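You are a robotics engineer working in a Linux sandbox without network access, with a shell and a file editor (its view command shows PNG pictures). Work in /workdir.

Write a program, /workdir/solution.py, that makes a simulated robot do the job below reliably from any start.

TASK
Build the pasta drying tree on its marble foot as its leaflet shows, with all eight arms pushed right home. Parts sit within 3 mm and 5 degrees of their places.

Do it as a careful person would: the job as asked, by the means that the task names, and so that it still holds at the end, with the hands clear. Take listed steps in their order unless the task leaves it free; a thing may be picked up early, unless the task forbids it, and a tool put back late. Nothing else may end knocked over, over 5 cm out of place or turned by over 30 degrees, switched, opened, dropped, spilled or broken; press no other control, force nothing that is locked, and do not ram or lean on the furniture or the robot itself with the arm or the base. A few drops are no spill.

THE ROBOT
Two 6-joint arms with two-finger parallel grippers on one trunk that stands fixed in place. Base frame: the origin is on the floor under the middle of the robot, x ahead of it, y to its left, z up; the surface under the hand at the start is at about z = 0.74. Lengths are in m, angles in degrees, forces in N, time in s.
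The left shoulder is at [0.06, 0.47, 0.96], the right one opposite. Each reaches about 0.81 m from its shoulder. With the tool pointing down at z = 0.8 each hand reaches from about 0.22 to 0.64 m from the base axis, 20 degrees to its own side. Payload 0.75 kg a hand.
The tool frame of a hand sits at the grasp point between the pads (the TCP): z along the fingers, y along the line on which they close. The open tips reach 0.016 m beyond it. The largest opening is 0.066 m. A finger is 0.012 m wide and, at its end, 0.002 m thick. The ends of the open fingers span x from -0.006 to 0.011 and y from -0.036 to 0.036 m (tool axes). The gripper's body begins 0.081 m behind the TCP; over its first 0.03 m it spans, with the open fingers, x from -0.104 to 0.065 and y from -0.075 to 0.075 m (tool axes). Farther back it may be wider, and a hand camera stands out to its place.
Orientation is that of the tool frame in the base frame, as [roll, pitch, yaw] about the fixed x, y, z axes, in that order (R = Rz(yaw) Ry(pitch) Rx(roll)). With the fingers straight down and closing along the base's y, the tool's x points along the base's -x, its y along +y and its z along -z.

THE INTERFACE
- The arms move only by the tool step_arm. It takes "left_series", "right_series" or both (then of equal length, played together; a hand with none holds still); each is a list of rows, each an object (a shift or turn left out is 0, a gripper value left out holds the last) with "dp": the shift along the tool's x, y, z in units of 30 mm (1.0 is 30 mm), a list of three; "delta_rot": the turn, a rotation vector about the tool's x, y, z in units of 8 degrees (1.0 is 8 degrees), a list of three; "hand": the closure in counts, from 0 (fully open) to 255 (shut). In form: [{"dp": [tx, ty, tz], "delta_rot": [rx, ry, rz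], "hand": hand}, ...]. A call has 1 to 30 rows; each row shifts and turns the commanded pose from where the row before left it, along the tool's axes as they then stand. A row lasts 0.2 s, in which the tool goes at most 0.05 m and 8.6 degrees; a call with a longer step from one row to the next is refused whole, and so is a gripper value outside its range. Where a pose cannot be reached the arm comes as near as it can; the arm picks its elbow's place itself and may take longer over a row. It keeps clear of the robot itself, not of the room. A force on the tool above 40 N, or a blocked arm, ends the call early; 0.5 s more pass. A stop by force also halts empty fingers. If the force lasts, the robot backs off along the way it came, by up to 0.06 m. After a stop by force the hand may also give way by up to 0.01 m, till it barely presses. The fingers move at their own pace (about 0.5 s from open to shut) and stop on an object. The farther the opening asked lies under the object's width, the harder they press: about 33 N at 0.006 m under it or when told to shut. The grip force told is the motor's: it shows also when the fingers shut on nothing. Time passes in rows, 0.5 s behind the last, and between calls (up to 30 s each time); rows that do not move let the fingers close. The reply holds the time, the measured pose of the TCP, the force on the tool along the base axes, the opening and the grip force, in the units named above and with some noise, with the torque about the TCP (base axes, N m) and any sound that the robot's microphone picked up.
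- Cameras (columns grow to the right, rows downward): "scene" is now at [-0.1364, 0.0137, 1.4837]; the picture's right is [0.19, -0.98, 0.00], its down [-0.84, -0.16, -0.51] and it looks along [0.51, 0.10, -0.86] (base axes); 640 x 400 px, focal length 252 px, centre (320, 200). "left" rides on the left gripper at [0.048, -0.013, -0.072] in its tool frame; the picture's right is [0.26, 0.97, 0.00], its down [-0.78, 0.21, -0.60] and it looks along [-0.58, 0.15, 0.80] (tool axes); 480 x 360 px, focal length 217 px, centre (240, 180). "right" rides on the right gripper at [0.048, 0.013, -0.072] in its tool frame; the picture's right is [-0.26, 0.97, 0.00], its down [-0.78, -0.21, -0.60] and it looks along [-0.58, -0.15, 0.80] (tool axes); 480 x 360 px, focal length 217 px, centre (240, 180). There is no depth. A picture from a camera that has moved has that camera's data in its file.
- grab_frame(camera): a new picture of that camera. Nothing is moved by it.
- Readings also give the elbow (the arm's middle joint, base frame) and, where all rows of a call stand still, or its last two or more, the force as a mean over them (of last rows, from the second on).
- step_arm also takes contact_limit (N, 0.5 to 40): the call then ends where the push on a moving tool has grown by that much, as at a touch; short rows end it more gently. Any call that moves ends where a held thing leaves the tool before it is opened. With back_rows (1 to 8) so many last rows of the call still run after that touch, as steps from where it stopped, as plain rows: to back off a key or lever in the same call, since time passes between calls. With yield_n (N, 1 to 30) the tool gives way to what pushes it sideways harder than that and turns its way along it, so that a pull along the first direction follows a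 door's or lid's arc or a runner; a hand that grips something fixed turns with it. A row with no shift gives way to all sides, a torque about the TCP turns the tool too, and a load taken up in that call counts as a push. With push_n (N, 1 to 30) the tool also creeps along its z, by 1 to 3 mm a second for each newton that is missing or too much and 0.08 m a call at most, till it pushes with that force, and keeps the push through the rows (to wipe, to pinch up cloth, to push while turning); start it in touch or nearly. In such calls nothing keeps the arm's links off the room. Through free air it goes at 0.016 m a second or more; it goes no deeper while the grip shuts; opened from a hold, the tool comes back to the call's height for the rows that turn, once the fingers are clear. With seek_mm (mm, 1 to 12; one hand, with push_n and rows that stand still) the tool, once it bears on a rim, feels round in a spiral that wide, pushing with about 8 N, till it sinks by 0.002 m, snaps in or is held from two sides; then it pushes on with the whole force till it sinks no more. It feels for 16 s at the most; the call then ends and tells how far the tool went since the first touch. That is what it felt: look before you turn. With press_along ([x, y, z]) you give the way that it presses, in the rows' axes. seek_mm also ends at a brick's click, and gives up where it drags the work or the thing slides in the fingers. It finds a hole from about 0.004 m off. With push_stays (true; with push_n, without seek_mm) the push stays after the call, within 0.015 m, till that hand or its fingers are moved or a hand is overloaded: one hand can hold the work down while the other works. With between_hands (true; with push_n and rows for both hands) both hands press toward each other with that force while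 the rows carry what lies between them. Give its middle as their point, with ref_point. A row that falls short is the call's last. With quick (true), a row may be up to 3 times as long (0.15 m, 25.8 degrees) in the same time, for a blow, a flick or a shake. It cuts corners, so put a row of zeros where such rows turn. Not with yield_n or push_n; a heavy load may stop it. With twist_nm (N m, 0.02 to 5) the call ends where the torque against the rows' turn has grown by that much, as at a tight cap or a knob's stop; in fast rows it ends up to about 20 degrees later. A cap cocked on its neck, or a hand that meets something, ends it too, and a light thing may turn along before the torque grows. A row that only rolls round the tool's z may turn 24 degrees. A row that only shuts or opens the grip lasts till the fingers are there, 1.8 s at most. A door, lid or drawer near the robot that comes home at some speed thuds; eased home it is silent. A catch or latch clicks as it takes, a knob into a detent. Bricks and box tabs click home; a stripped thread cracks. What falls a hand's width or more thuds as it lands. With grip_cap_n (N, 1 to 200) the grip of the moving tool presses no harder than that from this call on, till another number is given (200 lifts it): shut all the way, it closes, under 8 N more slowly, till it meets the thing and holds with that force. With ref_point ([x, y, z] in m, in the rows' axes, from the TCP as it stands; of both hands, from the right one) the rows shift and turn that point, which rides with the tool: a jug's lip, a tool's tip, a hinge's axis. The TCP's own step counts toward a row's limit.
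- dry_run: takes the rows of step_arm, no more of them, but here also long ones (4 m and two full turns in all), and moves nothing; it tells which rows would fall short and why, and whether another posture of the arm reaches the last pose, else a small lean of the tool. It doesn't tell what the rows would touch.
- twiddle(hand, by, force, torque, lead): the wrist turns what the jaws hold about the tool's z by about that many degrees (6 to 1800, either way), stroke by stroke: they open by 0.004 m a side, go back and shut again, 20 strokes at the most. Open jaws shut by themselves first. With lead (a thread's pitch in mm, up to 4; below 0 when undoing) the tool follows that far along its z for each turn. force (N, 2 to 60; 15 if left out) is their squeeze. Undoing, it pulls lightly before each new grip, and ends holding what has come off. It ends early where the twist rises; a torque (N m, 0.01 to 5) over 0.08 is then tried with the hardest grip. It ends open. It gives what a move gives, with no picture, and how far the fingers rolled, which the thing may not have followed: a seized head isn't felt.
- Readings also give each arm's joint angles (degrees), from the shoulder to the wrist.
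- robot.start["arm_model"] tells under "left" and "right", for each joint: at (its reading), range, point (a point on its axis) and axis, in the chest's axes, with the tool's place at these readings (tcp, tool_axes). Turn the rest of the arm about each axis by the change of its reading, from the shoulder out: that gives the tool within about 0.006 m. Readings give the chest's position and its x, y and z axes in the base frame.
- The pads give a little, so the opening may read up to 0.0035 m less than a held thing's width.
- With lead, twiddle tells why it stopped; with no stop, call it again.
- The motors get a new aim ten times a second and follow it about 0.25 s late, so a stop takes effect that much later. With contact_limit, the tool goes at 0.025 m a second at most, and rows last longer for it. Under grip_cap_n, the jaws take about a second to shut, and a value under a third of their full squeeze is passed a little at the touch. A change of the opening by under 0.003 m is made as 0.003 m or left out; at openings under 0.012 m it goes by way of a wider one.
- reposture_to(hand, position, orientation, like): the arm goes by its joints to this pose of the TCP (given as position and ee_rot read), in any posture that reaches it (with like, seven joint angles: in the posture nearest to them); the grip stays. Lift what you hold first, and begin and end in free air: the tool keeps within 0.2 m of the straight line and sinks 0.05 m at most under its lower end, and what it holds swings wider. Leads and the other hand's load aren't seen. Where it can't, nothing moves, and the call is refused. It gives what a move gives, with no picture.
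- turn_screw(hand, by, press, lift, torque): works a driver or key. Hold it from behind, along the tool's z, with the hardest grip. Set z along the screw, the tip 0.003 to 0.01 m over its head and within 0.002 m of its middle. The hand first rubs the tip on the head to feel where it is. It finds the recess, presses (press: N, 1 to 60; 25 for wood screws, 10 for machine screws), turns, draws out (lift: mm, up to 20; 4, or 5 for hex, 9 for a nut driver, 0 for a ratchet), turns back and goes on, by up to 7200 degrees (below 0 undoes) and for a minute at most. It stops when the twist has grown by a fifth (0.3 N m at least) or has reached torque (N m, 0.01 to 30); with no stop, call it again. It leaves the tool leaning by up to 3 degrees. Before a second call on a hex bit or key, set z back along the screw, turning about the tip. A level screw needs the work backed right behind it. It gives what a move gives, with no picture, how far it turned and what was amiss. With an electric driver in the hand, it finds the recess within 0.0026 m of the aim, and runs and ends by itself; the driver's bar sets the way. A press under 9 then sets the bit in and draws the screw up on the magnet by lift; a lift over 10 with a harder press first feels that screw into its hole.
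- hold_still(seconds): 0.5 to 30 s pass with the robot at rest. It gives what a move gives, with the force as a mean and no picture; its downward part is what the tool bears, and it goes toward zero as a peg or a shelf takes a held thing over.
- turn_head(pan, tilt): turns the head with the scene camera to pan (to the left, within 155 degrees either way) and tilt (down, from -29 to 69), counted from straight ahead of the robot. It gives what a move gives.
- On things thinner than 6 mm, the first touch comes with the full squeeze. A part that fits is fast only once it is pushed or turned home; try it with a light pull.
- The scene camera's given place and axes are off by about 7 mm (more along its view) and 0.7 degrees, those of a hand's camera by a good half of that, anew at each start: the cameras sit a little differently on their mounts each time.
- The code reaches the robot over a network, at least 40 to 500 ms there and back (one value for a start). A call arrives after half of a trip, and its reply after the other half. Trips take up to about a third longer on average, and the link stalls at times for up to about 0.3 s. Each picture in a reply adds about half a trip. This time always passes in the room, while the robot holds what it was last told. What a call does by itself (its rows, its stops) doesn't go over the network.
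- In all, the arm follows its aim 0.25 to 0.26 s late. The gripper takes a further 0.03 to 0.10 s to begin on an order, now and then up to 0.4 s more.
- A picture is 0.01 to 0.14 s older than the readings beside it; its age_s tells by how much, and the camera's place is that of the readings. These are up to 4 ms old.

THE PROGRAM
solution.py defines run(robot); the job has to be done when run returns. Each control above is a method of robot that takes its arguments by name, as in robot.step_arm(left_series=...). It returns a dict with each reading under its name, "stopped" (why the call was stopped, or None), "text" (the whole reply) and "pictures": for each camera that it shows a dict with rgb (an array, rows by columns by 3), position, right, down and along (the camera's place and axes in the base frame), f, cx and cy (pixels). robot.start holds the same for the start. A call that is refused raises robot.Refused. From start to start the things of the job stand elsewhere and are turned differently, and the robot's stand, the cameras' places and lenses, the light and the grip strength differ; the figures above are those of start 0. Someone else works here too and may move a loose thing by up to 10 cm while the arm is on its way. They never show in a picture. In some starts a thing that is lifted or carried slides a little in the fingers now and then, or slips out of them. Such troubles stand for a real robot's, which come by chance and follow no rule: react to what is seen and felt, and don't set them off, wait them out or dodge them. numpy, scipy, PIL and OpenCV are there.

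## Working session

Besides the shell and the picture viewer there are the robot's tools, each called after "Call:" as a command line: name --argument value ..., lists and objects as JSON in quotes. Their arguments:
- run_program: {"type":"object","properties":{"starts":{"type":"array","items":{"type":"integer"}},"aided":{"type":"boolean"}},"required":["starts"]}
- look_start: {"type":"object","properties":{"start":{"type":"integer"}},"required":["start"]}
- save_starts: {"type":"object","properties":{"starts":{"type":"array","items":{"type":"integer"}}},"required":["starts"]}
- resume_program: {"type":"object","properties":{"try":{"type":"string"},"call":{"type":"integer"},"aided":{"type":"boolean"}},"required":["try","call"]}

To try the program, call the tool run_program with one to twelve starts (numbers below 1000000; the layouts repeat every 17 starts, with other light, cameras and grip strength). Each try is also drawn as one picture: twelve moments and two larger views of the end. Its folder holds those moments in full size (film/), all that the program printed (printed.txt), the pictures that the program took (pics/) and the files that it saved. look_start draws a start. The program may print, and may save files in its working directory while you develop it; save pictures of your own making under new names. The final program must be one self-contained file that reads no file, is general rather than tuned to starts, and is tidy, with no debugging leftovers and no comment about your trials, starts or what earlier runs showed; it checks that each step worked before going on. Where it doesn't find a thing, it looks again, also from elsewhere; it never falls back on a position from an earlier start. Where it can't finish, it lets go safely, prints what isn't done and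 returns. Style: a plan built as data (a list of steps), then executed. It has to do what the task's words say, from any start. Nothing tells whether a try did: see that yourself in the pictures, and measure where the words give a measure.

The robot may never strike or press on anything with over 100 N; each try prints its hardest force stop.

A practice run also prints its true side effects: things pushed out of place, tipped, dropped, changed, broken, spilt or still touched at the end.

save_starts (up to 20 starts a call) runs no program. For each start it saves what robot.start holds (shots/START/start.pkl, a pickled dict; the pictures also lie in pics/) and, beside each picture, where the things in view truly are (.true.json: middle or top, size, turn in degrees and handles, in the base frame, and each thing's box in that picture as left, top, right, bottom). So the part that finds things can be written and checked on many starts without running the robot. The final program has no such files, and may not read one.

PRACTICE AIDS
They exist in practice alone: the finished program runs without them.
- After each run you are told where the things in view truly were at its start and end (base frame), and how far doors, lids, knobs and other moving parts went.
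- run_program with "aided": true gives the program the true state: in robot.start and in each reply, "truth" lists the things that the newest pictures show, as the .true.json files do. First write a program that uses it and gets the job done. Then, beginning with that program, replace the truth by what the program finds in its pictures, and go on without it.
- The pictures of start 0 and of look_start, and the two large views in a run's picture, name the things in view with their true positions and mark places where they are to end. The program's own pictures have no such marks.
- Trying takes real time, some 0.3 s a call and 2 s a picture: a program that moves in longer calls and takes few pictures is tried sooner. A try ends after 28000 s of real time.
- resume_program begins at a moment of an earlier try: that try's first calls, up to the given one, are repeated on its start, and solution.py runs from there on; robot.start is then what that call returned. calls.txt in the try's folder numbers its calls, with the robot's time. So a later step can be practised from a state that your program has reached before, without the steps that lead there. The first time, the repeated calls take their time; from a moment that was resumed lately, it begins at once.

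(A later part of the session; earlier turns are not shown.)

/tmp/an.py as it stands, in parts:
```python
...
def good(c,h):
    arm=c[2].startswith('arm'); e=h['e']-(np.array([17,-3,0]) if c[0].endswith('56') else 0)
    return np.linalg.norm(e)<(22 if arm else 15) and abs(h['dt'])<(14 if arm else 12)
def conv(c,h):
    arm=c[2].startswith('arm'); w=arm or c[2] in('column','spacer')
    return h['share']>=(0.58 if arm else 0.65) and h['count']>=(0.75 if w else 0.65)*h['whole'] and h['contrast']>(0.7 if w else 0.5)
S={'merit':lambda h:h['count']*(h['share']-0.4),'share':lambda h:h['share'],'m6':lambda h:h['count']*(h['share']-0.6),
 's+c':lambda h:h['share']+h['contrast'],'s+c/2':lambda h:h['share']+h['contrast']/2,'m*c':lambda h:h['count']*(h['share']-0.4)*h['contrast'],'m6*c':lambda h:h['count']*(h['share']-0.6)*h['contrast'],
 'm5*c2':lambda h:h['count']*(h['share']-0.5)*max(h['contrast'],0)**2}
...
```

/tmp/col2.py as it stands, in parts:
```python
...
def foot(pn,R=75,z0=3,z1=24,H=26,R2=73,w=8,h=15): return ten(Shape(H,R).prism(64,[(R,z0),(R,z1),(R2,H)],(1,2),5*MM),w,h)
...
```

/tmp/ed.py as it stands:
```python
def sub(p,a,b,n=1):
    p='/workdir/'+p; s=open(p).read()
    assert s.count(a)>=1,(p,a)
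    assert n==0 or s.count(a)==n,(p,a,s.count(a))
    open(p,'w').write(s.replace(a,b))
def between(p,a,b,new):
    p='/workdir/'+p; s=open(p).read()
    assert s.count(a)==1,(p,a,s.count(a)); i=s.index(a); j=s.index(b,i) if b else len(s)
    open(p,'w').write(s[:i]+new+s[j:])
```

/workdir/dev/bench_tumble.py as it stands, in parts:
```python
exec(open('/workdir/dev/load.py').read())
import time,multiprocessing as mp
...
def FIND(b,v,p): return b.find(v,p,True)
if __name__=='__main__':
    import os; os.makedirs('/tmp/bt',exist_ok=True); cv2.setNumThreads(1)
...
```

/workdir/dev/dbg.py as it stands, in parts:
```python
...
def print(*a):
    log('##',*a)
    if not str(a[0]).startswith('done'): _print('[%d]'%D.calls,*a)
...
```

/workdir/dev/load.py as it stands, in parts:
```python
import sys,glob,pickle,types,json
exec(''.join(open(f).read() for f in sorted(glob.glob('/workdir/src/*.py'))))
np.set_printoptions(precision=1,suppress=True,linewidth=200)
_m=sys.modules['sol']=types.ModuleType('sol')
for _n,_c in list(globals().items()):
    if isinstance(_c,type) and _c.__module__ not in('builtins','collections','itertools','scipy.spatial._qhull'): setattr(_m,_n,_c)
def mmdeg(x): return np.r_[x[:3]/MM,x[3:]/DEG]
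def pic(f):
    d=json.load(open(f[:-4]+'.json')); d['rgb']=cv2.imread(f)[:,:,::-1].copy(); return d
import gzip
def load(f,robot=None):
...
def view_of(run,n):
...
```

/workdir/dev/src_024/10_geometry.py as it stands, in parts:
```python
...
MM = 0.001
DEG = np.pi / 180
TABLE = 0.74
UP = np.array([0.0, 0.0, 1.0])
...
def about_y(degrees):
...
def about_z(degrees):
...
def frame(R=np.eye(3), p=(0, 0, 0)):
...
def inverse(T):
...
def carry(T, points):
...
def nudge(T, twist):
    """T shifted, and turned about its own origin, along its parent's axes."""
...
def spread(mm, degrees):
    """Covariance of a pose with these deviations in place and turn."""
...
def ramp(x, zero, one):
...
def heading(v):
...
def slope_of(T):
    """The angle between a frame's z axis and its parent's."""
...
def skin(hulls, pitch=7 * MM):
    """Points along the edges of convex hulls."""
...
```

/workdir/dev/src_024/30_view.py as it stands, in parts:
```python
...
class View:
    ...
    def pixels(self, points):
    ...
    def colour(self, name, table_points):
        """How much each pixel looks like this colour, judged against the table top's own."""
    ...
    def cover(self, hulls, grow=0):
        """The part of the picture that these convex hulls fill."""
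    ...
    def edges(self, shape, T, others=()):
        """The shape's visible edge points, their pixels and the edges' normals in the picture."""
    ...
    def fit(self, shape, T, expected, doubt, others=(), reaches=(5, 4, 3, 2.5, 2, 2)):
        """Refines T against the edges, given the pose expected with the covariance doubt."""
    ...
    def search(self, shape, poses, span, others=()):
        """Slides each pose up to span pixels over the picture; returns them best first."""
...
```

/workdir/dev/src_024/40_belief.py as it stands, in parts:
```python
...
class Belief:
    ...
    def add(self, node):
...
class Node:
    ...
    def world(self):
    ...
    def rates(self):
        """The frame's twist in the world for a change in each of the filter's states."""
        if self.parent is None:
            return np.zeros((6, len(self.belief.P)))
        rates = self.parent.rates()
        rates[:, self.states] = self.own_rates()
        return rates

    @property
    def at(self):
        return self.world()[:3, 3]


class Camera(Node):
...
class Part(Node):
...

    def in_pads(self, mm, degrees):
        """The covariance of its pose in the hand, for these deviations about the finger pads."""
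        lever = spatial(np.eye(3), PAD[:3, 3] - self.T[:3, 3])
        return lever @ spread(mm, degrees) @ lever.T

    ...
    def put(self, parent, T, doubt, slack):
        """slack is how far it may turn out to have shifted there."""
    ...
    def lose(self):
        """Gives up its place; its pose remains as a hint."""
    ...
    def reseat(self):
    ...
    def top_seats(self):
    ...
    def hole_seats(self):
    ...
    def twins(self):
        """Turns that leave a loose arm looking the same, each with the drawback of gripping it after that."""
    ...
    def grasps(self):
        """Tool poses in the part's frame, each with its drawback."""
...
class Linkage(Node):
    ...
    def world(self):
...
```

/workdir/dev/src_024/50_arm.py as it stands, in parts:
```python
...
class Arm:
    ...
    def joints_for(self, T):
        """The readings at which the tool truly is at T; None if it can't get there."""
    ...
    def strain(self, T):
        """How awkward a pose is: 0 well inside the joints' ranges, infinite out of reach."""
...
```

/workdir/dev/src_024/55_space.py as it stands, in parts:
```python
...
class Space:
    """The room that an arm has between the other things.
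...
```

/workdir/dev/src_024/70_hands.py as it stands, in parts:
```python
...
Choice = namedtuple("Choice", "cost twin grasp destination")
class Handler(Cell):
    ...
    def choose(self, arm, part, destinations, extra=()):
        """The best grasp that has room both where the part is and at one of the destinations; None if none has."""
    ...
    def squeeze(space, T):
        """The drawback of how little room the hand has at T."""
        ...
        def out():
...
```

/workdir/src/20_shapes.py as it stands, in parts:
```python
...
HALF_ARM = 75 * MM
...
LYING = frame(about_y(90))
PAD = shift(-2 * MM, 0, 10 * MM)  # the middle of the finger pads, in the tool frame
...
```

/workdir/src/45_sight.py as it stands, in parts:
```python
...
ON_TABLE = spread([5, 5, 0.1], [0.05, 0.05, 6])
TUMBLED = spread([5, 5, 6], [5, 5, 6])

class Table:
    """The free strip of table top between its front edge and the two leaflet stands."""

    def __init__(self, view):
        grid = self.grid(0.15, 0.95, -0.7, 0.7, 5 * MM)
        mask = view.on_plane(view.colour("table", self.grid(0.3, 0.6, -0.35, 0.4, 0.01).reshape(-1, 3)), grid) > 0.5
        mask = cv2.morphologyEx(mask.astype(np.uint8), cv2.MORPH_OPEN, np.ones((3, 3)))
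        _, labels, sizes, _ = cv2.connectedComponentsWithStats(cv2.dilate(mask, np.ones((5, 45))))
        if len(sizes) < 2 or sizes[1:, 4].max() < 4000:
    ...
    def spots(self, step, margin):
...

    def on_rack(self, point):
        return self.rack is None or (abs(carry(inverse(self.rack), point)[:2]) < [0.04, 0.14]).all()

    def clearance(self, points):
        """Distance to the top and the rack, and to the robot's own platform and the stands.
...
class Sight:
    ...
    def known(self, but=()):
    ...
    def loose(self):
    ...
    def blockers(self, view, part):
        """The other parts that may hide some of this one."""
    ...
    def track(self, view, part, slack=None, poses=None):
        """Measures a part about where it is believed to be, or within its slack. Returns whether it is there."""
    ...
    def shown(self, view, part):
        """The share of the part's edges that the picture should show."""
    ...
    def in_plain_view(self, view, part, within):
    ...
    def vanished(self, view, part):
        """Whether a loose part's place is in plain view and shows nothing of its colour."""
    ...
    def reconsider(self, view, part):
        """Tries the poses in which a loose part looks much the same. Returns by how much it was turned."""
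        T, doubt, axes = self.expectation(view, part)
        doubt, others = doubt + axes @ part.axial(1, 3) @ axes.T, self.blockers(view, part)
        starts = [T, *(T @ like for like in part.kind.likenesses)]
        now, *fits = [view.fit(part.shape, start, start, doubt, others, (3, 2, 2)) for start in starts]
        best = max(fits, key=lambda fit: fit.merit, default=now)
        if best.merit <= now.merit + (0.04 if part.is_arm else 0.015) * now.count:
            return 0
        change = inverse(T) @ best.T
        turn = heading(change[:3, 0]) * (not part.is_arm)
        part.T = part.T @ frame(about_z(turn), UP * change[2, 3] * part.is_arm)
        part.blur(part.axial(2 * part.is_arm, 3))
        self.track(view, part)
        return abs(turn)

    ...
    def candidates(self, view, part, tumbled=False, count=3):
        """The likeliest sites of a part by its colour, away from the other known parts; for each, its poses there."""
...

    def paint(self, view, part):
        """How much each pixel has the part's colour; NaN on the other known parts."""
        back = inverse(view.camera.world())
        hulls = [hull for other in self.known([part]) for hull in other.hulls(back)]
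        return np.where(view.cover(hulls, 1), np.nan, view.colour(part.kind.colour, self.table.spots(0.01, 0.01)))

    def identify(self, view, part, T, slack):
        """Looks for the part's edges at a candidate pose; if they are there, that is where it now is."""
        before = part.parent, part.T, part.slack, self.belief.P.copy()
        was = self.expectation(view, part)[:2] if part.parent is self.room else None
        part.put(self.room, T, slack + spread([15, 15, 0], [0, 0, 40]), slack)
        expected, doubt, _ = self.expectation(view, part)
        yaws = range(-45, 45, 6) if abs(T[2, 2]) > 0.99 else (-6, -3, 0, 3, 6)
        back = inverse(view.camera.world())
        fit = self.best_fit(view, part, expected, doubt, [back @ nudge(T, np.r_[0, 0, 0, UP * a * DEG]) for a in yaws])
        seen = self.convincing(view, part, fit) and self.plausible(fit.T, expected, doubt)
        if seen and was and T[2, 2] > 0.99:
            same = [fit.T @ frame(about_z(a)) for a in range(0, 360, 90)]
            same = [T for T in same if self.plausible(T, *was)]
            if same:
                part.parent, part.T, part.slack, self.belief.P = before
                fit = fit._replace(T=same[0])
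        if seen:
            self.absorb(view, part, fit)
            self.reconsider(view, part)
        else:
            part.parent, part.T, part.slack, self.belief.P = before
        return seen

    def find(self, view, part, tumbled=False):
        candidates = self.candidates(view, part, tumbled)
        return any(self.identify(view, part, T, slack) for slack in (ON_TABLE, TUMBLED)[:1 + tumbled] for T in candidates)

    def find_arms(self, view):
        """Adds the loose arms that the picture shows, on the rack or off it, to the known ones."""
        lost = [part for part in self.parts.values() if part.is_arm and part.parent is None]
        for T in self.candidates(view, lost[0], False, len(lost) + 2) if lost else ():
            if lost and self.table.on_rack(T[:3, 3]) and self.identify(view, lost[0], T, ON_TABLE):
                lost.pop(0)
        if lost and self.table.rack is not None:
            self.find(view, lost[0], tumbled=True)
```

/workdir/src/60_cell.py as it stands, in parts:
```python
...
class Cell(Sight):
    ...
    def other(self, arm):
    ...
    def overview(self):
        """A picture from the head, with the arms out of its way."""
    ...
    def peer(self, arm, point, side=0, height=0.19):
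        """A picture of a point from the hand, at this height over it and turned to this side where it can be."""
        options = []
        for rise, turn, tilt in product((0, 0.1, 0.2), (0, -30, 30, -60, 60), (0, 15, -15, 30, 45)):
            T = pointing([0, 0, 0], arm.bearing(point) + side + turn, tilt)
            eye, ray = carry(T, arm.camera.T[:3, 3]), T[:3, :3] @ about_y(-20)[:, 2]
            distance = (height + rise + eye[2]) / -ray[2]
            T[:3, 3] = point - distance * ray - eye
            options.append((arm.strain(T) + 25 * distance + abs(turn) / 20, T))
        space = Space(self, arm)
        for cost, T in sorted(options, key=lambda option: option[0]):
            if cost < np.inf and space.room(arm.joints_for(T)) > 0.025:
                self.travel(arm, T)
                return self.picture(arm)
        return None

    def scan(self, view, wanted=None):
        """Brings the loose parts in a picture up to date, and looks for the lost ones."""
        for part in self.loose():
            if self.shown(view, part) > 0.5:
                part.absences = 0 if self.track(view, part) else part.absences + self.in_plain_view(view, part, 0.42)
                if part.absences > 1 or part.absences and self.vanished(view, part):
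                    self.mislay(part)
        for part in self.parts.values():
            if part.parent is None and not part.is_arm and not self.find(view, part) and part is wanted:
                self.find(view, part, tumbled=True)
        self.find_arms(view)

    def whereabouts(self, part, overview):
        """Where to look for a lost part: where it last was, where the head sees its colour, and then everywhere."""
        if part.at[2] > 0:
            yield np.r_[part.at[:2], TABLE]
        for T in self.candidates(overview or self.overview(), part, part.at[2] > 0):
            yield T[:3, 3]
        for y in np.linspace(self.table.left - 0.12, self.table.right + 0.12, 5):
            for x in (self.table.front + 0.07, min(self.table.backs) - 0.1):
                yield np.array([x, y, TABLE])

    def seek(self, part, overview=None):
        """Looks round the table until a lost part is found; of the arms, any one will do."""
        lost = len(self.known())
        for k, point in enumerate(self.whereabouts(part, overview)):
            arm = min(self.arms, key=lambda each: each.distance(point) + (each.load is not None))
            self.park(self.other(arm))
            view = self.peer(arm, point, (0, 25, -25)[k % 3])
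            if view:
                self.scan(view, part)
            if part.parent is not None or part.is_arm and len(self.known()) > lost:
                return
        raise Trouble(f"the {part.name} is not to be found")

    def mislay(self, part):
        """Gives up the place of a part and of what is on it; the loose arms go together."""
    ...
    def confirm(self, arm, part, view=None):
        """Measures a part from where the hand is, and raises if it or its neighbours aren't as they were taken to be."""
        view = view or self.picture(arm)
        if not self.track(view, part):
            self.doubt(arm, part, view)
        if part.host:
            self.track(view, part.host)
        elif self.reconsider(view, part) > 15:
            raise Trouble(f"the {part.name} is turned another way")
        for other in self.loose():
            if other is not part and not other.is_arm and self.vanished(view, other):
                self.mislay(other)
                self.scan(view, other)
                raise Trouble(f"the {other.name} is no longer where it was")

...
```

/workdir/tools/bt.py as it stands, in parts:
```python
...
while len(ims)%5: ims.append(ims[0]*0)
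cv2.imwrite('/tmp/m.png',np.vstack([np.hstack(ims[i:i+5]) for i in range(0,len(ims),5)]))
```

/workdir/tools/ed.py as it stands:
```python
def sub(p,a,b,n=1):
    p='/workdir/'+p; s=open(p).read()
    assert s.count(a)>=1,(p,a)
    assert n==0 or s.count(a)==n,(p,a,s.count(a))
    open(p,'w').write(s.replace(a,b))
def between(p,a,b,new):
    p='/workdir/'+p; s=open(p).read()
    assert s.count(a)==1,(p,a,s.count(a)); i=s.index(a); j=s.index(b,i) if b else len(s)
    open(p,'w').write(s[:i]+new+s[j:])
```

```bash
cd /workdir && cat > /tmp/show.py <<'E'
import sys; sys.path.insert(0,'/tmp')
exec(open('/workdir/dev/load.py').read())
from an import *
arm=int(sys.argv[1]); ims=[]; f=S['merit']; top=8
for c,vis,H,_ in R:
    if c[2].startswith('arm')!=arm or vis<0.7: continue
    res='none'; first=None
    for site in range(3):
        hs=[h for h in H if h['site']==site and h['rank']<top]
        if not hs: continue
        h=max(hs,key=f); first=first or h
        if conv(c,h): res='ok' if good(c,h) else 'wrong'; break
    if res=='ok': continue
    g=[h for h in H if good(c,h)]; g=max(g,key=f) if g else None
    if res=='none': h=g or first
    d=lambda h:'r%d %.2f/%d/%d c%.2f t%.0f low%.0f e%s'%(h['rank'],h['share'],h['count'],h['whole'],h['contrast'],h['tilt'],h['low'],h['e']) if h else None
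    print(len(ims),c[0][-2:],c[1],c[2],res,'z%.0f t%d'%(c[3]['centre'][2]*1e3,c[3]['tilt']),d(h),'| good:',d(g) if g is not h else '=')
    b,v=view_of(c[0],c[1]); p=b.parts[c[2]]
    im=cv2.resize(v.rgb[:,:,::-1],None,fx=3,fy=3,interpolation=cv2.INTER_CUBIC)
    px=v.pixels(carry(inverse(v.camera.world()),np.array(c[3]['centre'])))
    if h:
        for q in v.edges(p.shape,h['T'],b.blockers(v,p))[1]: cv2.circle(im,tuple(int(x) for x in np.round((q+.5)*3-.5)),1,(0,0,255),-1)
        px=v.pixels(h['T'][:3,3])
    w=240 if arm else 150
    c0=np.clip((px*3).astype(int),[w,w],[1440-w,1080-w]); im=cv2.resize(im[c0[1]-w:c0[1]+w,c0[0]-w:c0[0]+w][::-1,::-1],(260,260),interpolation=cv2.INTER_AREA)
    cv2.putText(im,f'{len(ims)} {res}',(4,16),0,0.55,(255,0,0),2); ims.append(im)
while len(ims)%6: ims.append(ims[0]*0)
cv2.imwrite('/tmp/m.png',np.vstack([np.hstack(ims[i:i+6]) for i in range(0,len(ims),6)]))
E
python /tmp/show.py 0
```

```text
0 51 19 spacer wrong z767 t0 r3 0.92/92/92 c0.98 t179 low-14 e[  6.   8. -14.] | good: r1 0.78/120/99 c0.98 t3 low-1 e[6. 7. 0.]
1 52 25 dark hub wrong z765 t0 r2 0.97/116/116 c0.99 t178 low-13 e[ -1.  -3. -12.] | good: r1 0.90/125/125 c0.99 t3 low1 e[-1. -3.  3.]
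2 53 12 column none z783 t90 None | good: =
3 53 13 column none z783 t90 r5 0.82/165/286 c0.87 t90 low-1 e[ 38.   8. -24.] | good: None
4 53 14 column none z783 t90 r2 0.82/194/274 c0.85 t79 low17 e[ 0. -1.  4.] | good: =
5 53 25 spacer wrong z767 t0 r1 0.88/113/113 c0.94 t175 low-11 e[ -2.   1. -11.] | good: r0 0.96/92/92 c0.97 t4 low0 e[0. 0. 2.]
6 55 24 column none z815 t7 r0 0.39/88/104 c0.75 t3 low23 e[-8. -9. 22.] | good: None
7 56 15 dark hub wrong z765 t0 r3 0.89/160/160 c0.98 t179 low-16 e[ 17.  -2. -15.] | good: r12 0.85/200/170 c0.97 t3 low-2 e[17. -2.  0.]
8 56 25 teal hub wrong z765 t0 r3 0.81/156/153 c1.00 t177 low-17 e[ 14.  -6. -17.] | good: r9 0.78/171/152 c1.00 t3 low-4 e[15. -5. -2.]
9 56 27 teal hub wrong z765 t0 r5 0.89/140/116 c1.00 t179 low-18 e[ 15.  -5. -18.] | good: r22 0.89/124/124 c1.00 t4 low-5 e[14. -5. -2.]
10 58 11 dark hub wrong z765 t0 r5 0.82/143/117 c1.00 t174 low-19 e[  3.  -1. -18.] | good: r4 0.86/125/125 c1.00 t3 low-5 e[ 1.  0. -3.]
11 58 13 dark hub wrong z765 t0 r3 0.91/116/116 c1.00 t174 low-15 e[ -2.   0. -15.] | good: r2 0.84/125/125 c0.99 t6 low-3 e[-0.  0.  0.]
12 58 23 teal hub wrong z765 t0 r7 0.86/140/116 c1.00 t179 low-15 e[  3.  -3. -15.] | good: r22 0.83/149/125 c1.00 t1 low-1 e[ 3. -3.  0.]
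13 61 23 column none z813 t0 r12 0.52/192/192 c0.68 t1 low-1 e[-3.  2. -1.] | good: =
```

View /tmp/m.png

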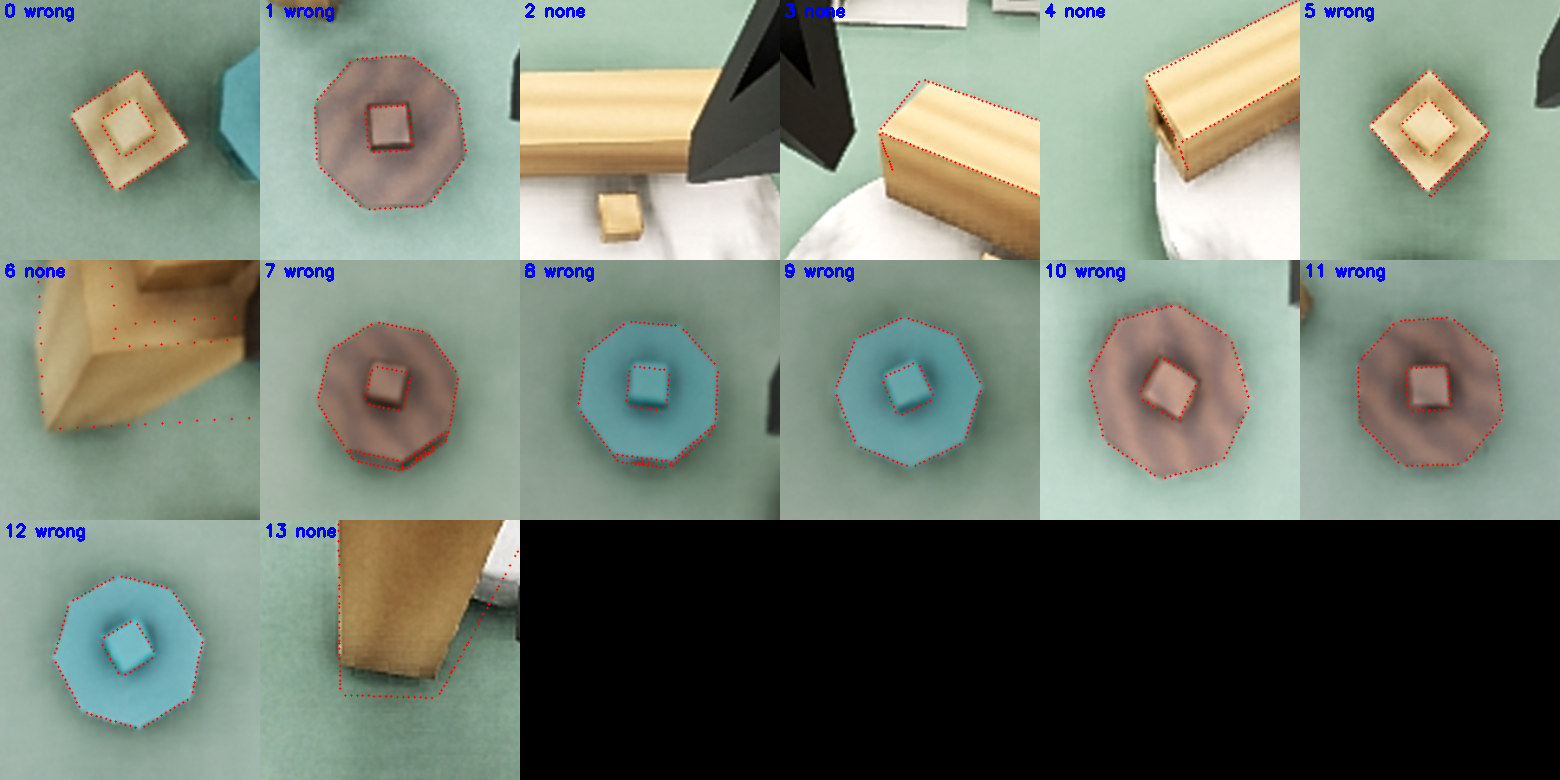

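```bash
cd /workdir && python /tmp/show.py 1 | cut -c1-150
```

```text
0 51 38 arm 3 wrong z756 t81 r4 0.97/177/178 c0.92 t92 low-5 e[ 17.   3. -14.] | good: r14 0.97/178/179 c0.90 t100 low-4 e[16.  2. -2.]
1 51 50 arm 2 none z761 t90 r14 0.87/176/177 c0.62 t85 low3 e[ 18.   2. -11.] | good: =
2 52 39 arm 7 none z761 t90 r4 0.95/116/180 c1.00 t91 low11 e[ 3. -3. -4.] | good: =
3 52 44 arm 6 none z761 t90 r6 0.96/114/180 c1.00 t92 low7 e[ 5. -2. -6.] | good: =
4 53 45 arm 8 none z759 t101 r7 1.00/129/178 c0.98 t78 low8 e[-4. -7.  6.] | good: =
5 54 33 arm 1 wrong z759 t79 r4 1.00/171/178 c0.97 t84 low19 e[20.  3. 11.] | good: None
6 54 34 arm 1 wrong z759 t79 r7 1.00/155/178 c0.88 t101 low-0 e[53. 23. -0.] | good: r1 1.00/149/178 c1.00 t87 low18 e[18.  8.  6.]
7 54 38 arm 7 wrong z759 t79 r1 1.00/178/177 c0.77 t101 low3 e[-15. -24.   3.] | good: r5 1.00/102/179 c1.00 t80 low16 e[-9.  1. 12.]
8 54 39 arm 7 wrong z759 t79 r7 1.00/155/179 c0.82 t76 low-1 e[-18. -22.   3.] | good: r0 0.84/93/179 c0.73 t94 low23 e[-7. 10. 12.]
9 54 40 arm 7 wrong z759 t79 r2 1.00/178/178 c0.81 t105 low-2 e[-14. -26.   3.] | good: r0 1.00/122/177 c0.98 t87 low9 e[-10.  -3.  -2.]
10 54 43 arm 8 wrong z759 t79 r5 1.00/177/175 c0.99 t89 low3 e[61. 15.  4.] | good: None
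11 54 44 arm 8 wrong z759 t79 r4 1.00/157/178 c0.85 t99 low4 e[56. 13.  2.] | good: None
12 54 45 arm 8 wrong z759 t79 r1 1.00/178/177 c1.00 t91 low-2 e[-18.  18. -15.] | good: r19 0.49/177/178 c0.35 t86 low19 e[-17.   6.  10.]
13 54 48 arm 2 wrong z761 t90 r1 1.00/178/178 c0.90 t103 low-1 e[ 32. -29.   1.] | good: r19 0.82/106/175 c0.88 t82 low-4 e[-19.   1.  -7.]
14 54 49 arm 2 wrong z761 t90 r3 0.98/177/177 c0.75 t102 low-2 e[53. 14. -2.] | good: r12 0.65/131/180 c0.70 t75 low12 e[ 3. 13. 17.]
15 54 50 arm 2 wrong z761 t90 r4 0.83/144/177 c0.84 t75 low2 e[-47.  13.   5.] | good: None
16 55 28 arm 2 none z761 t90 r0 0.98/101/178 c1.00 t82 low-2 e[-11. -10.  -8.] | good: =
17 55 29 arm 2 none z761 t90 r0 0.99/95/179 c1.00 t88 low16 e[-15.  -9.   2.] | good: =
18 55 35 arm 8 none z761 t90 r7 1.00/123/177 c0.99 t78 low-12 e[-14.  -4.  -7.] | good: =
19 55 44 arm 1 none z765 t102 r10 1.00/128/178 c1.00 t82 low6 e[-14.  -5.  -1.] | good: =
20 56 36 arm 4 none z767 t94 r0 1.00/114/180 c0.90 t87 low16 e[ 3. -1. -2.] | good: =
21 56 41 arm 3 none z767 t94 r0 1.00/119/178 c0.96 t91 low17 e[ 4.  1. -3.] | good: =
22 58 36 arm 4 none z755 t82 r0 1.00/115/180 c0.99 t99 low0 e[ 1. -2.  1.] | good: =
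23 58 37 arm 4 none z755 t82 r21 1.00/119/178 c1.00 t94 low12 e[ 1. -0.  7.] | good: =
24 58 42 arm 6 none z755 t82 r15 1.00/118/181 c1.00 t98 low2 e[ 0. -1.  3.] | good: =
25 58 47 arm 1 none z755 t82 r22 0.98/127/179 c0.91 t96 low12 e[ 1. -4.  2.] | good: =
26 58 53 arm 3 wrong z762 t87 r2 1.00/178/179 c0.99 t108 low-2 e[ 1. -0.  3.] | good: r7 0.87/178/178 c0.94 t100 low14 e[ 1.  2. 10.]
27 59 31 arm 4 none z761 t90 r1 0.87/113/176 c0.80 t93 low9 e[ -6. -17.  -3.] | good: =
28 59 32 arm 4 none z761 t90 r3 0.97/117/179 c0.94 t95 low11 e[-6.  5.  1.] | good: =
29 59 37 arm 6 none z768 t92 r0 0.92/127/175 c0.95 t87 low10 e[-6.  2. -2.] | good: =
30 59 42 arm 1 none z761 t90 r6 0.91/134/180 c0.82 t84 low11 e[-8. -3.  2.] | good: =
31 59 46 arm 3 none z757 t80 r4 1.00/178/177 c0.62 t99 low-4 e[-5.  4. -4.] | good: =
32 59 47 arm 3 none z757 t80 r7 0.99/179/179 c0.66 t109 low-6 e[-6.  8.  0.] | good: =
33 59 48 arm 3 none z757 t80 r15 1.00/177/179 c0.60 t100 low-5 e[-6.  4. -5.] | good: =
34 61 38 arm 1 none z761 t90 r5 0.98/90/179 c0.97 t91 low15 e[ 4. -2.  0.] | good: =
35 61 44 arm 8 none z763 t104 r16 1.00/94/176 c0.98 t81 low9 e[ 4. -5.  4.] | good: =
36 63 49 arm 3 none z763 t75 r5 1.00/120/179 c1.00 t85 low11 e[4. 0. 1.] | good: =
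37 63 59 arm 2 none z759 t79 r13 1.00/127/180 c1.00 t104 low-5 e[ 1.  2. -1.] | good: =
```

View /tmp/m.png

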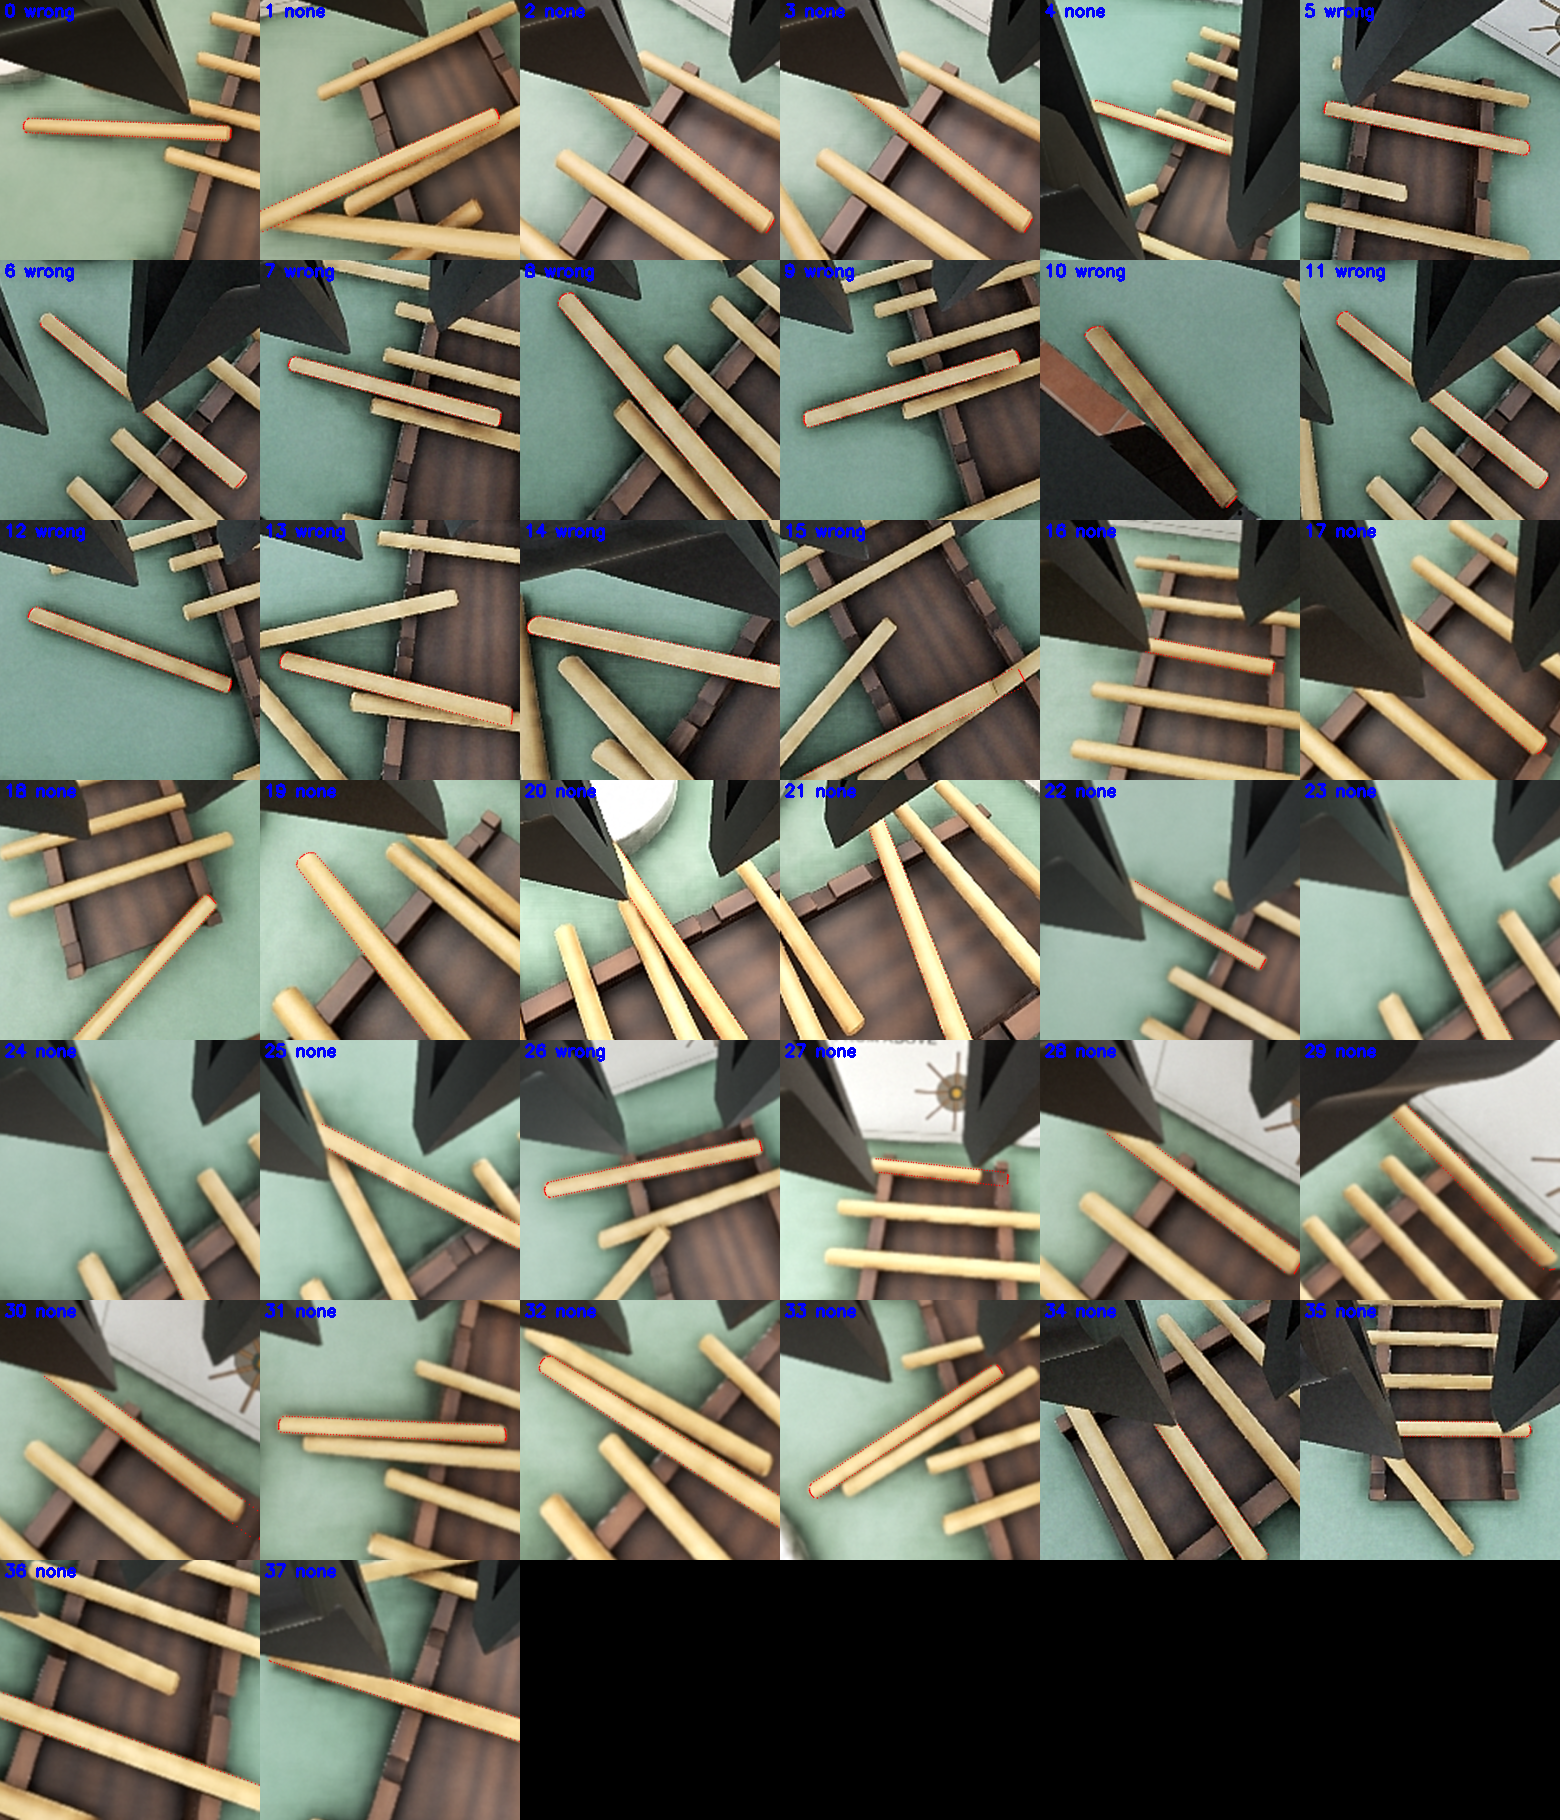

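```bash
cd /workdir && python - <<'E'
import sys; sys.path.insert(0,'tools')
from ed import *
between('src/45_sight.py','    def paint(self, view, part):','    def identify(','''    def paint(self, view, part):
        """How much each pixel has the part's colour; NaN on the other known parts that might be taken for it."""
        back = inverse(view.camera.world())
        hulls = [hull for other in self.known([part]) if other.kind.colour != "white" for hull in other.hulls(back)]
        return np.where(view.cover(hulls, 1), np.nan, view.colour(part.kind.colour, self.table.spots(0.01, 0.01)))

    def likeliest(self, view, part, poses):
        """Which of these poses a fallen part has: the pose, refined, and how far it may yet be off."""
        camera, others = view.camera.world(), self.blockers(view, part)
        axes = np.kron(np.eye(2), camera[:3, :3])
        doubt = axes.T @ spread([15, 15, 8], [7, 7, 15]) @ axes
        fits = [view.fit(part.shape, T, T, doubt, others)
                for T in view.search(part.shape, inverse(camera) @ poses, 8, others)[:12]]
        fits = [fit for fit in fits if carry(camera @ fit.T, part.skin)[:, 2].min() > TABLE - 9 * MM]
        T = camera @ max(fits, key=lambda fit: fit.merit).T if fits else poses[0]
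        if slope_of(T) < 10 and T[2, 3] < TABLE + 0.012:
            return upright(T), ON_TABLE
        return T, TUMBLED

''')
between('src/45_sight.py','    def find(self, view, part, tumbled=False):',None,'''    def find(self, view, part, tumbled=False):
        return any(self.identify(view, part, *(self.likeliest(view, part, poses) if tumbled else (poses[0], ON_TABLE)))
                   for poses in self.candidates(view, part, tumbled))

    def find_arms(self, view):
        """Adds the loose arms that the picture shows, on the rack or off it, to the known ones."""
        lost = [part for part in self.parts.values() if part.is_arm and part.parent is None]
        for T, *_ in list(self.candidates(view, lost[0], False, len(lost) + 2)) if lost else ():
            if lost and self.table.on_rack(T) and self.identify(view, lost[0], T, ON_TABLE):
                lost.pop(0)
        if lost and self.table.rack is not None:
            self.find(view, lost[0], tumbled=True)
''')
sub('src/45_sight.py','''    def on_rack(self, point):
        return self.rack is None or (abs(carry(inverse(self.rack), point)[:2]) < [0.04, 0.14]).all()
''','''    def on_rack(self, T):
        """Whether an arm at T lies across both rails of the rack."""
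        if self.rack is None:
            return True
        local = inverse(self.rack) @ T
        return (abs(local[:2, 3]) < [0.025, 0.14]).all() and abs(local[1, 2]) < 0.12
''')
sub('src/45_sight.py','''class Table:''','''def upright(T):
    """The nearest pose in which a part stands on the table."""
    return frame(about_z(heading(T[:3, 0])), [*T[:2, 3], TABLE])


class Table:''')
sub('src/70_hands.py','''            T = part.T
            if slope_of(T) < 12:
                part.T, part.slack = frame(about_z(heading(T[:3, 0])), [*T[:2, 3], TABLE]), ON_TABLE
''','''            if slope_of(part.T) < 12:
                part.T, part.slack = upright(part.T), ON_TABLE
''')
sub('src/60_cell.py','''        for T in self.candidates(overview or self.overview(), part, part.at[2] > 0):
            yield T[:3, 3]''','''        for T, *_ in list(self.candidates(overview or self.overview(), part, part.at[2] > 0)):
            yield np.r_[carry(T, part.skin.mean(0))[:2], TABLE]''')
between('src/60_cell.py','    def scan(self, view, wanted=None):','    def whereabouts(','''    def scan(self, view):
        """Brings the loose parts in a picture up to date, and looks for the lost ones."""
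        for part in self.loose():
            if part.parent is not None and self.shown(view, part) > 0.5:
                part.absences = 0 if self.track(view, part) else part.absences + self.in_plain_view(view, part, 0.42)
                if part.absences > 1 or part.absences and self.vanished(view, part):
                    self.mislay(part)
        for part in self.parts.values():
            if part.parent is None and not part.is_arm:
                self.find(view, part, part.may_have_fallen)
        self.find_arms(view)

''')
sub('src/60_cell.py','''        if part.at[2] > 0:
            yield''','''        if part.at.any():
            yield''')
sub('src/60_cell.py','part, part.at[2] > 0)):','part, part.may_have_fallen)):')
sub('src/60_cell.py','self.scan(view, part)','self.scan(view)',0)
sub('src/60_cell.py','self.scan(view, other)','self.scan(view)',0)
sub('src/60_cell.py','about_y(-20)[:, 2]','about_y(-15)[:, 2]')
sub('src/40_belief.py','''    def in_pads(self''','''    @property
    def may_have_fallen(self):
        return self.at.any() and len(self.kind.rests) > 1

    def in_pads(self''')
E
export OMP_NUM_THREADS=1 OPENBLAS_NUM_THREADS=1; time python dev/bench_tumble.py small | grep -v "^56"
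```

```text
53 12 column none vis 0.9 z783 t90 
53 14 column none vis 1.0 z783 t90 
55 24 column none vis 1.0 z815 t7 
Counter({('ok', True, True): 85, ('ok', True, False): 31, ('wrong', True, True): 9, ('none', True, False): 3, ('none', False, False): 3, ('none', False, True): 1}) cpu 2.7
real	3m2.431s
user	5m55.532s
sys	0m2.792s
```

```bash
cd /workdir && cat > dev/cover.py <<'E'
exec(open('/workdir/dev/load.py').read())
import multiprocessing as mp
def base():
    b,v=view_of('024_start18',12)
    for a in b.arms:
        a.linkage.errors*=0; a.linkage.read=a.joints_for(a.parked); a.load=None; a.width=0.066
    for p in b.parts.values(): p.lose()
    return b
def tree(b,W,yaw,tiers):
    P=b.parts; P['foot'].put(b.room,frame(about_z(yaw),[*W,TABLE]),spread(1,1),ON_TABLE); b.workplace=P['foot'].at
    names=['foot','column','dark hub','spacer','teal hub'][:1+2*tiers]; k=1
    for h,n in zip(names,names[1:]):
        P[n].host,P[n].seat=P[h],P[h].top_seats()[0]; P[n].reseat()
        if 'hub' in n:
            for s in P[n].hole_seats(): a=P[f'arm {k}']; k+=1; a.host,a.seat=P[n],s; a.reseat()
def cell(c):
    x,y=c; p=B.parts[NAME]; n=0
    if B.foot.parent and np.hypot(x-B.foot.at[0],y-B.foot.at[1])<0.095: return '.'
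    if B.table.clearance(np.array([[x,y,TABLE+0.02]]))[0]<0.02-1e-6: return '='
    for yaw in YAWS:
        p.put(B.room,frame(about_z(yaw),[x,y,TABLE+Z])@REST,spread(1,1),ON_TABLE)
        n+=any(B.choose(a,p,[p.world()]) for a in B.arms)
    return str(len(YAWS)-n) if n<len(YAWS) else ' '
if __name__=='__main__':
    B=base(); NAME=sys.argv[1]; tiers=int(sys.argv[2]); lying=len(sys.argv)>3
    print(np.array([B.table.front,*B.table.backs,B.table.left,B.table.right])*1e3,B.table.rack[:3,3]*1e3)
    if tiers>=0: tree(B,(0.45,0.05),45,tiers)
    REST=LYING if lying else np.eye(4); Z=B.parts[NAME].width/2 if lying else 0
    YAWS=range(0,180 if NAME[:3]=='arm' else 360,30) if lying else range(0,90,15)
    if lying and NAME[:3]!='arm': YAWS=range(10,360,60)
    xs=np.arange(0.68,0.32,-0.04); ys=np.arange(0.45,-0.2,-0.04)
    with mp.Pool(2) as P: R=P.map(cell,list(product(xs,ys)))
    for i,x in enumerate(xs): print('%.2f |'%x,' '.join(R[i*len(ys):(i+1)*len(ys)]),'|')
E
export OMP_NUM_THREADS=1 OPENBLAS_NUM_THREADS=1; time python dev/cover.py spacer -1;  time python dev/cover.py spacer 1
```

```text
[ 280.  650.  655.  425. -435.] [ 486.4 -288.3  740. ]
0.68 | 6 6 6 6 6 6 6 6 6 6 6 6 6 6 6 6 6 |
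0.64 | 6 6 5 5 5 5 5 5 5 5 6 6 6 4 3 2 2 |
0.60 | 1   1 1 1         1 1 2 2       2 |
0.56 |                       1           |
0.52 |                                   |
0.48 |                                   |
0.44 |                                   |
0.40 |                                   |
0.36 |                                   |
[ 280.  650.  655.  425. -435.] [ 486.4 -288.3  740. ]
0.68 | 6 6 6 6 6 6 6 6 6 6 6 6 6 6 6 6 6 |
0.64 | 6 6 5 5 5 5 6 6 6 6 6 6 6 5 4 2 2 |
0.60 | 1   1 1 1 1 2 3 4 4 6 6 4 2     2 |
0.56 |                 2 4 6 5 4 2       |
0.52 |                 1 . . . 5 2       |
0.48 |               3 . . . . . 4       |
0.44 |             1 4 . . . . . 2 1     |
0.40 |               1 . . . . . 1       |
0.36 |                   2 . 2           |
real	0m15.230s
user	0m28.747s
sys	0m0.083s

real	0m26.462s
user	0m48.978s
sys	0m0.091s
```

```bash
cd /workdir && python - <<'E'
import glob,json,re,numpy as np
N={'marble foot':'foot','tall column':'column','dark hub':'dark hub','short spacer':'spacer','teal hub':'teal hub','ball finial':'finial'}
for d in sorted(glob.glob('runs/02[0-6]_*')):
    L=open(d+'/log.txt').read().split('\n'); last={}; touched=set(); out=[]; back=re.search(r'table \[ *(\S+) +(\S+) +(\S+)',' '.join(L))
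    for l in L:
        m=re.search(r'GRASPED \w+ (.*) w ',l)
        if m: touched.add(m.group(1))
        m=re.search(r' pic (\d+)',l)
        if m:
            try: T=json.load(open(d+'/truth%03d.json'%int(m.group(1))))
            except: continue
            for t in T:
                n=N.get(t['name'])
                if not n: continue
                c=np.array(t['centre'])
                if n in last and n not in touched and np.linalg.norm(c-last[n][0])>0.012 and c[2]<0.82 and last[n][0][2]<0.82 and not(n=='foot' and 'dark hub' in touched):
                    out.append('%s %s->%s %.0fmm dyaw %.0f %s'%(n,(last[n][0][:2]*1e3).astype(int),(c[:2]*1e3).astype(int),np.linalg.norm(c-last[n][0])*1e3,t['yaw']-last[n][1],l.split(']')[0][1:]))
                last[n]=(c,t['yaw'])
                if c[2]<0.82 and n in touched and 'seen'+n in touched: touched-= {n,'seen'+n}
        m=re.search(r'SET DOWN (.*) \[',l)
        if m: touched.add('seen'+m.group(1)) if False else None
    if out: print(d[5:],back and back.groups()[1:],' | '.join(out))
E
```

```text
026_start53 ('650.', '675.]') dark hub [422 320]->[419 378] 58mm dyaw 1 45 110s
026_start57 ('605.', '601.2]') teal hub [530 115]->[540 108] 12mm dyaw -5 96 222s
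```

```bash
cd /workdir && ls runs/024_start18 | grep -v "^pic[0-9]\|^fit\|^state" | head; ls runs/024_start18/truth* | wc -l; python - <<'E'
import glob,re,numpy as np
for d in sorted(glob.glob('/workdir/runs/02[0-5]_*')):
    L=open(d+'/log.txt').read().split('\n'); last={}; out=[]; back=re.search(r'table \[ *(\S+) +(\S+) +(\S+)',' '.join(L)); held=set()
    for l in L:
        m=re.search(r'GRASPED \w+ (.*) w ',l)
        if m: last.pop(m.group(1),None); held.add(m.group(1))
        m=re.search(r'SET DOWN (.*) \[(.*)\]',l)
        if m: last[m.group(1)]=np.array(m.group(2).split(),float); held.discard(m.group(1))
        m=re.search(r'ident (.*) OK .*\[(.*)\]',l)
        if m and not m.group(1).startswith('arm'):
            c=np.array(m.group(2).split(),float); n=m.group(1)
            if len(c)==3:
                if n in last and np.linalg.norm(c-last[n])>14: out.append('%s %s->%s %.0f @%s'%(n,last[n][:2].astype(int),c[:2].astype(int),np.linalg.norm(c-last[n]),l.split(']')[0][1:]))
                if n not in held: last[n]=c
    if out: print(d[14:],back and back.groups()[1:],' | '.join(out)[:200])
E
```

```text
calls.txt
film
film.png
log.txt
pics
printed.txt
solution.py
0
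020_start0 ('615.', '610.]') finial [573 350]->[526 404] 72 @522 1126s
022_start10 ('755.', '755.]') dark hub [450 280]->[488 191] 97 @128 265s
022_start4 ('645.', '645.]') spacer [430 360]->[431 338] 43 @368 884s
022_start6 ('605.', '570.]') foot [384  17]->[416  72] 63 @41 92s
023_start14 ('705.', '705.]') spacer [595 260]->[526 270] 70 @24 67s
023_start16 ('600.', '610.]') dark hub [420 214]->[401 158] 59 @99 221s
023_start2 ('655.', '680.]') finial [370 420]->[331 327] 101 @747 1607s
024_start18 ('650.', '655.]') teal hub [344 -82]->[360 -22] 62 @21 63s
025_start34 ('615.', '620.]') foot [444  30]->[431  24] 15 @41 93s | foot [431  24]->[449  28] 19 @84 190s
025_start35 ('655.', '655.]') column [530 360]->[493 353] 37 @113 289s
025_start36 ('650.', '670.]') spacer [494 392]->[486 487] 95 @377 751s | teal hub [537 293]->[562 381] 92 @409 814s
025_start38 ('650.', '650.]') teal hub [350 280]->[414  97] 194 @33 77s
025_start42 ('600.', '595.]') teal hub [410 160]->[516  13] 181 @35 78s | teal hub [516  13]->[451  32] 68 @39 86sls: cannot access 'runs/024_start18/truth*': No such file or directory
```

```bash
cd /workdir && python - <<'E'
import sys; sys.path.insert(0,'tools')
from ed import *
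between('src/70_hands.py','Choice = namedtuple','    @staticmethod\n    def squeeze','''Choice = namedtuple("Choice", "cost twin grasp skew destination")


def swivel(T, degrees):
    """A tool pose turned about the vertical through its pads."""
    return nudge(T @ PAD, np.r_[0, 0, 0, UP * degrees * DEG]) @ inverse(PAD)


class Handler(Cell):
    """Picks parts up, puts them down and fits them."""

    def choose(self, arm, part, destinations, extra=(), skews=(0,)):
        """The best grasp that has room both where the part is and at one of the destinations; None if none has.

        A skew grasp, with the fingers not square to the part, is only good for moving it aside.
        """
        space = Space(self, arm, part.opening, [part], extra)
        best, starts = Choice(np.inf, None, None, 0, None), []
        for (roll, twin), (drawback, grasp), skew in product(part.twins(), part.grasps(), skews):
            T = swivel(part.world() @ twin @ grasp, skew)
            rear = carry(inverse(grasp @ arm.camera.T), UP * HALF_ARM)
            blind = 4 * ramp(abs(rear[1] / rear[2]), 0.65, 0.85) * part.is_arm  # its rear end tells how far it slides
            starts.append(Choice(roll + drawback + blind + abs(skew) / 4 + arm.strain(T), twin, grasp, skew, T))
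        for cost, twin, grasp, skew, T in sorted(starts, key=lambda choice: choice.cost):
            if cost >= best.cost:
                break
            cost += self.squeeze(space, T)
            held = inverse(part.world() @ twin) @ T
            ends = [(cost + arm.strain(there @ held), there) for there in destinations if cost < best.cost]
            for total, there in sorted(ends, key=lambda end: end[0])[:6]:
                if total < best.cost:
                    total += self.squeeze(space, there @ held)
                    best = min(best, Choice(total, twin, grasp, skew, there), key=lambda choice: choice.cost)
        return best if best.cost < np.inf else None

''')
E
sed -i 's/B.choose(a,p,\[p.world()\])/B.choose(a,p,[p.world()]) or B.choose(a,p,[p.world()],skews=(-15,15,-30,30,45) if len(YAWS)==6 and Z==0 else (-15,15,-30,30))/' dev/cover.py
export OMP_NUM_THREADS=1 OPENBLAS_NUM_THREADS=1; time python dev/cover.py spacer 1; time python dev/cover.py finial 2;  time python dev/cover.py 'arm 8' 1 lying
```

```text
[ 280.  650.  655.  425. -435.] [ 486.4 -288.3  740. ]
0.68 | 6 6 6 6 6 6 6 6 6 6 6 6 6 6 6 6 6 |
0.64 | 6 6         6 6 6 6 6 6 6         |
0.60 |                     6 6           |
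0.56 |                     6             |
0.52 |                   . . .           |
0.48 |                 . . . . .         |
0.44 |                 . . . . .         |
0.40 |                 . . . . .         |
0.36 |                     .             |
[ 280.  650.  655.  425. -435.] [ 486.4 -288.3  740. ]
0.68 | 6 6 6 6 6 6 6 6 6 6 6 6 6 6 6 6 6 |
0.64 | 6 6         6 6 6 6 6 6 6 6       |
0.60 |                     6 6           |
0.56 |                     6 6           |
0.52 |                   . . .           |
0.48 |                 . . . . .         |
0.44 |                 . . . . .         |
0.40 |                 . . . . .         |
0.36 |                     .             |
[ 280.  650.  655.  425. -435.] [ 486.4 -288.3  740. ]
Still running in the background as job /tmp/bash_jobs.1000/adbddef52f05 (pid 10132).
real	1m5.781s
user	2m2.478s
sys	0m0.147s

real	1m21.419s
user	2m24.782s
sys	0m0.117s
```

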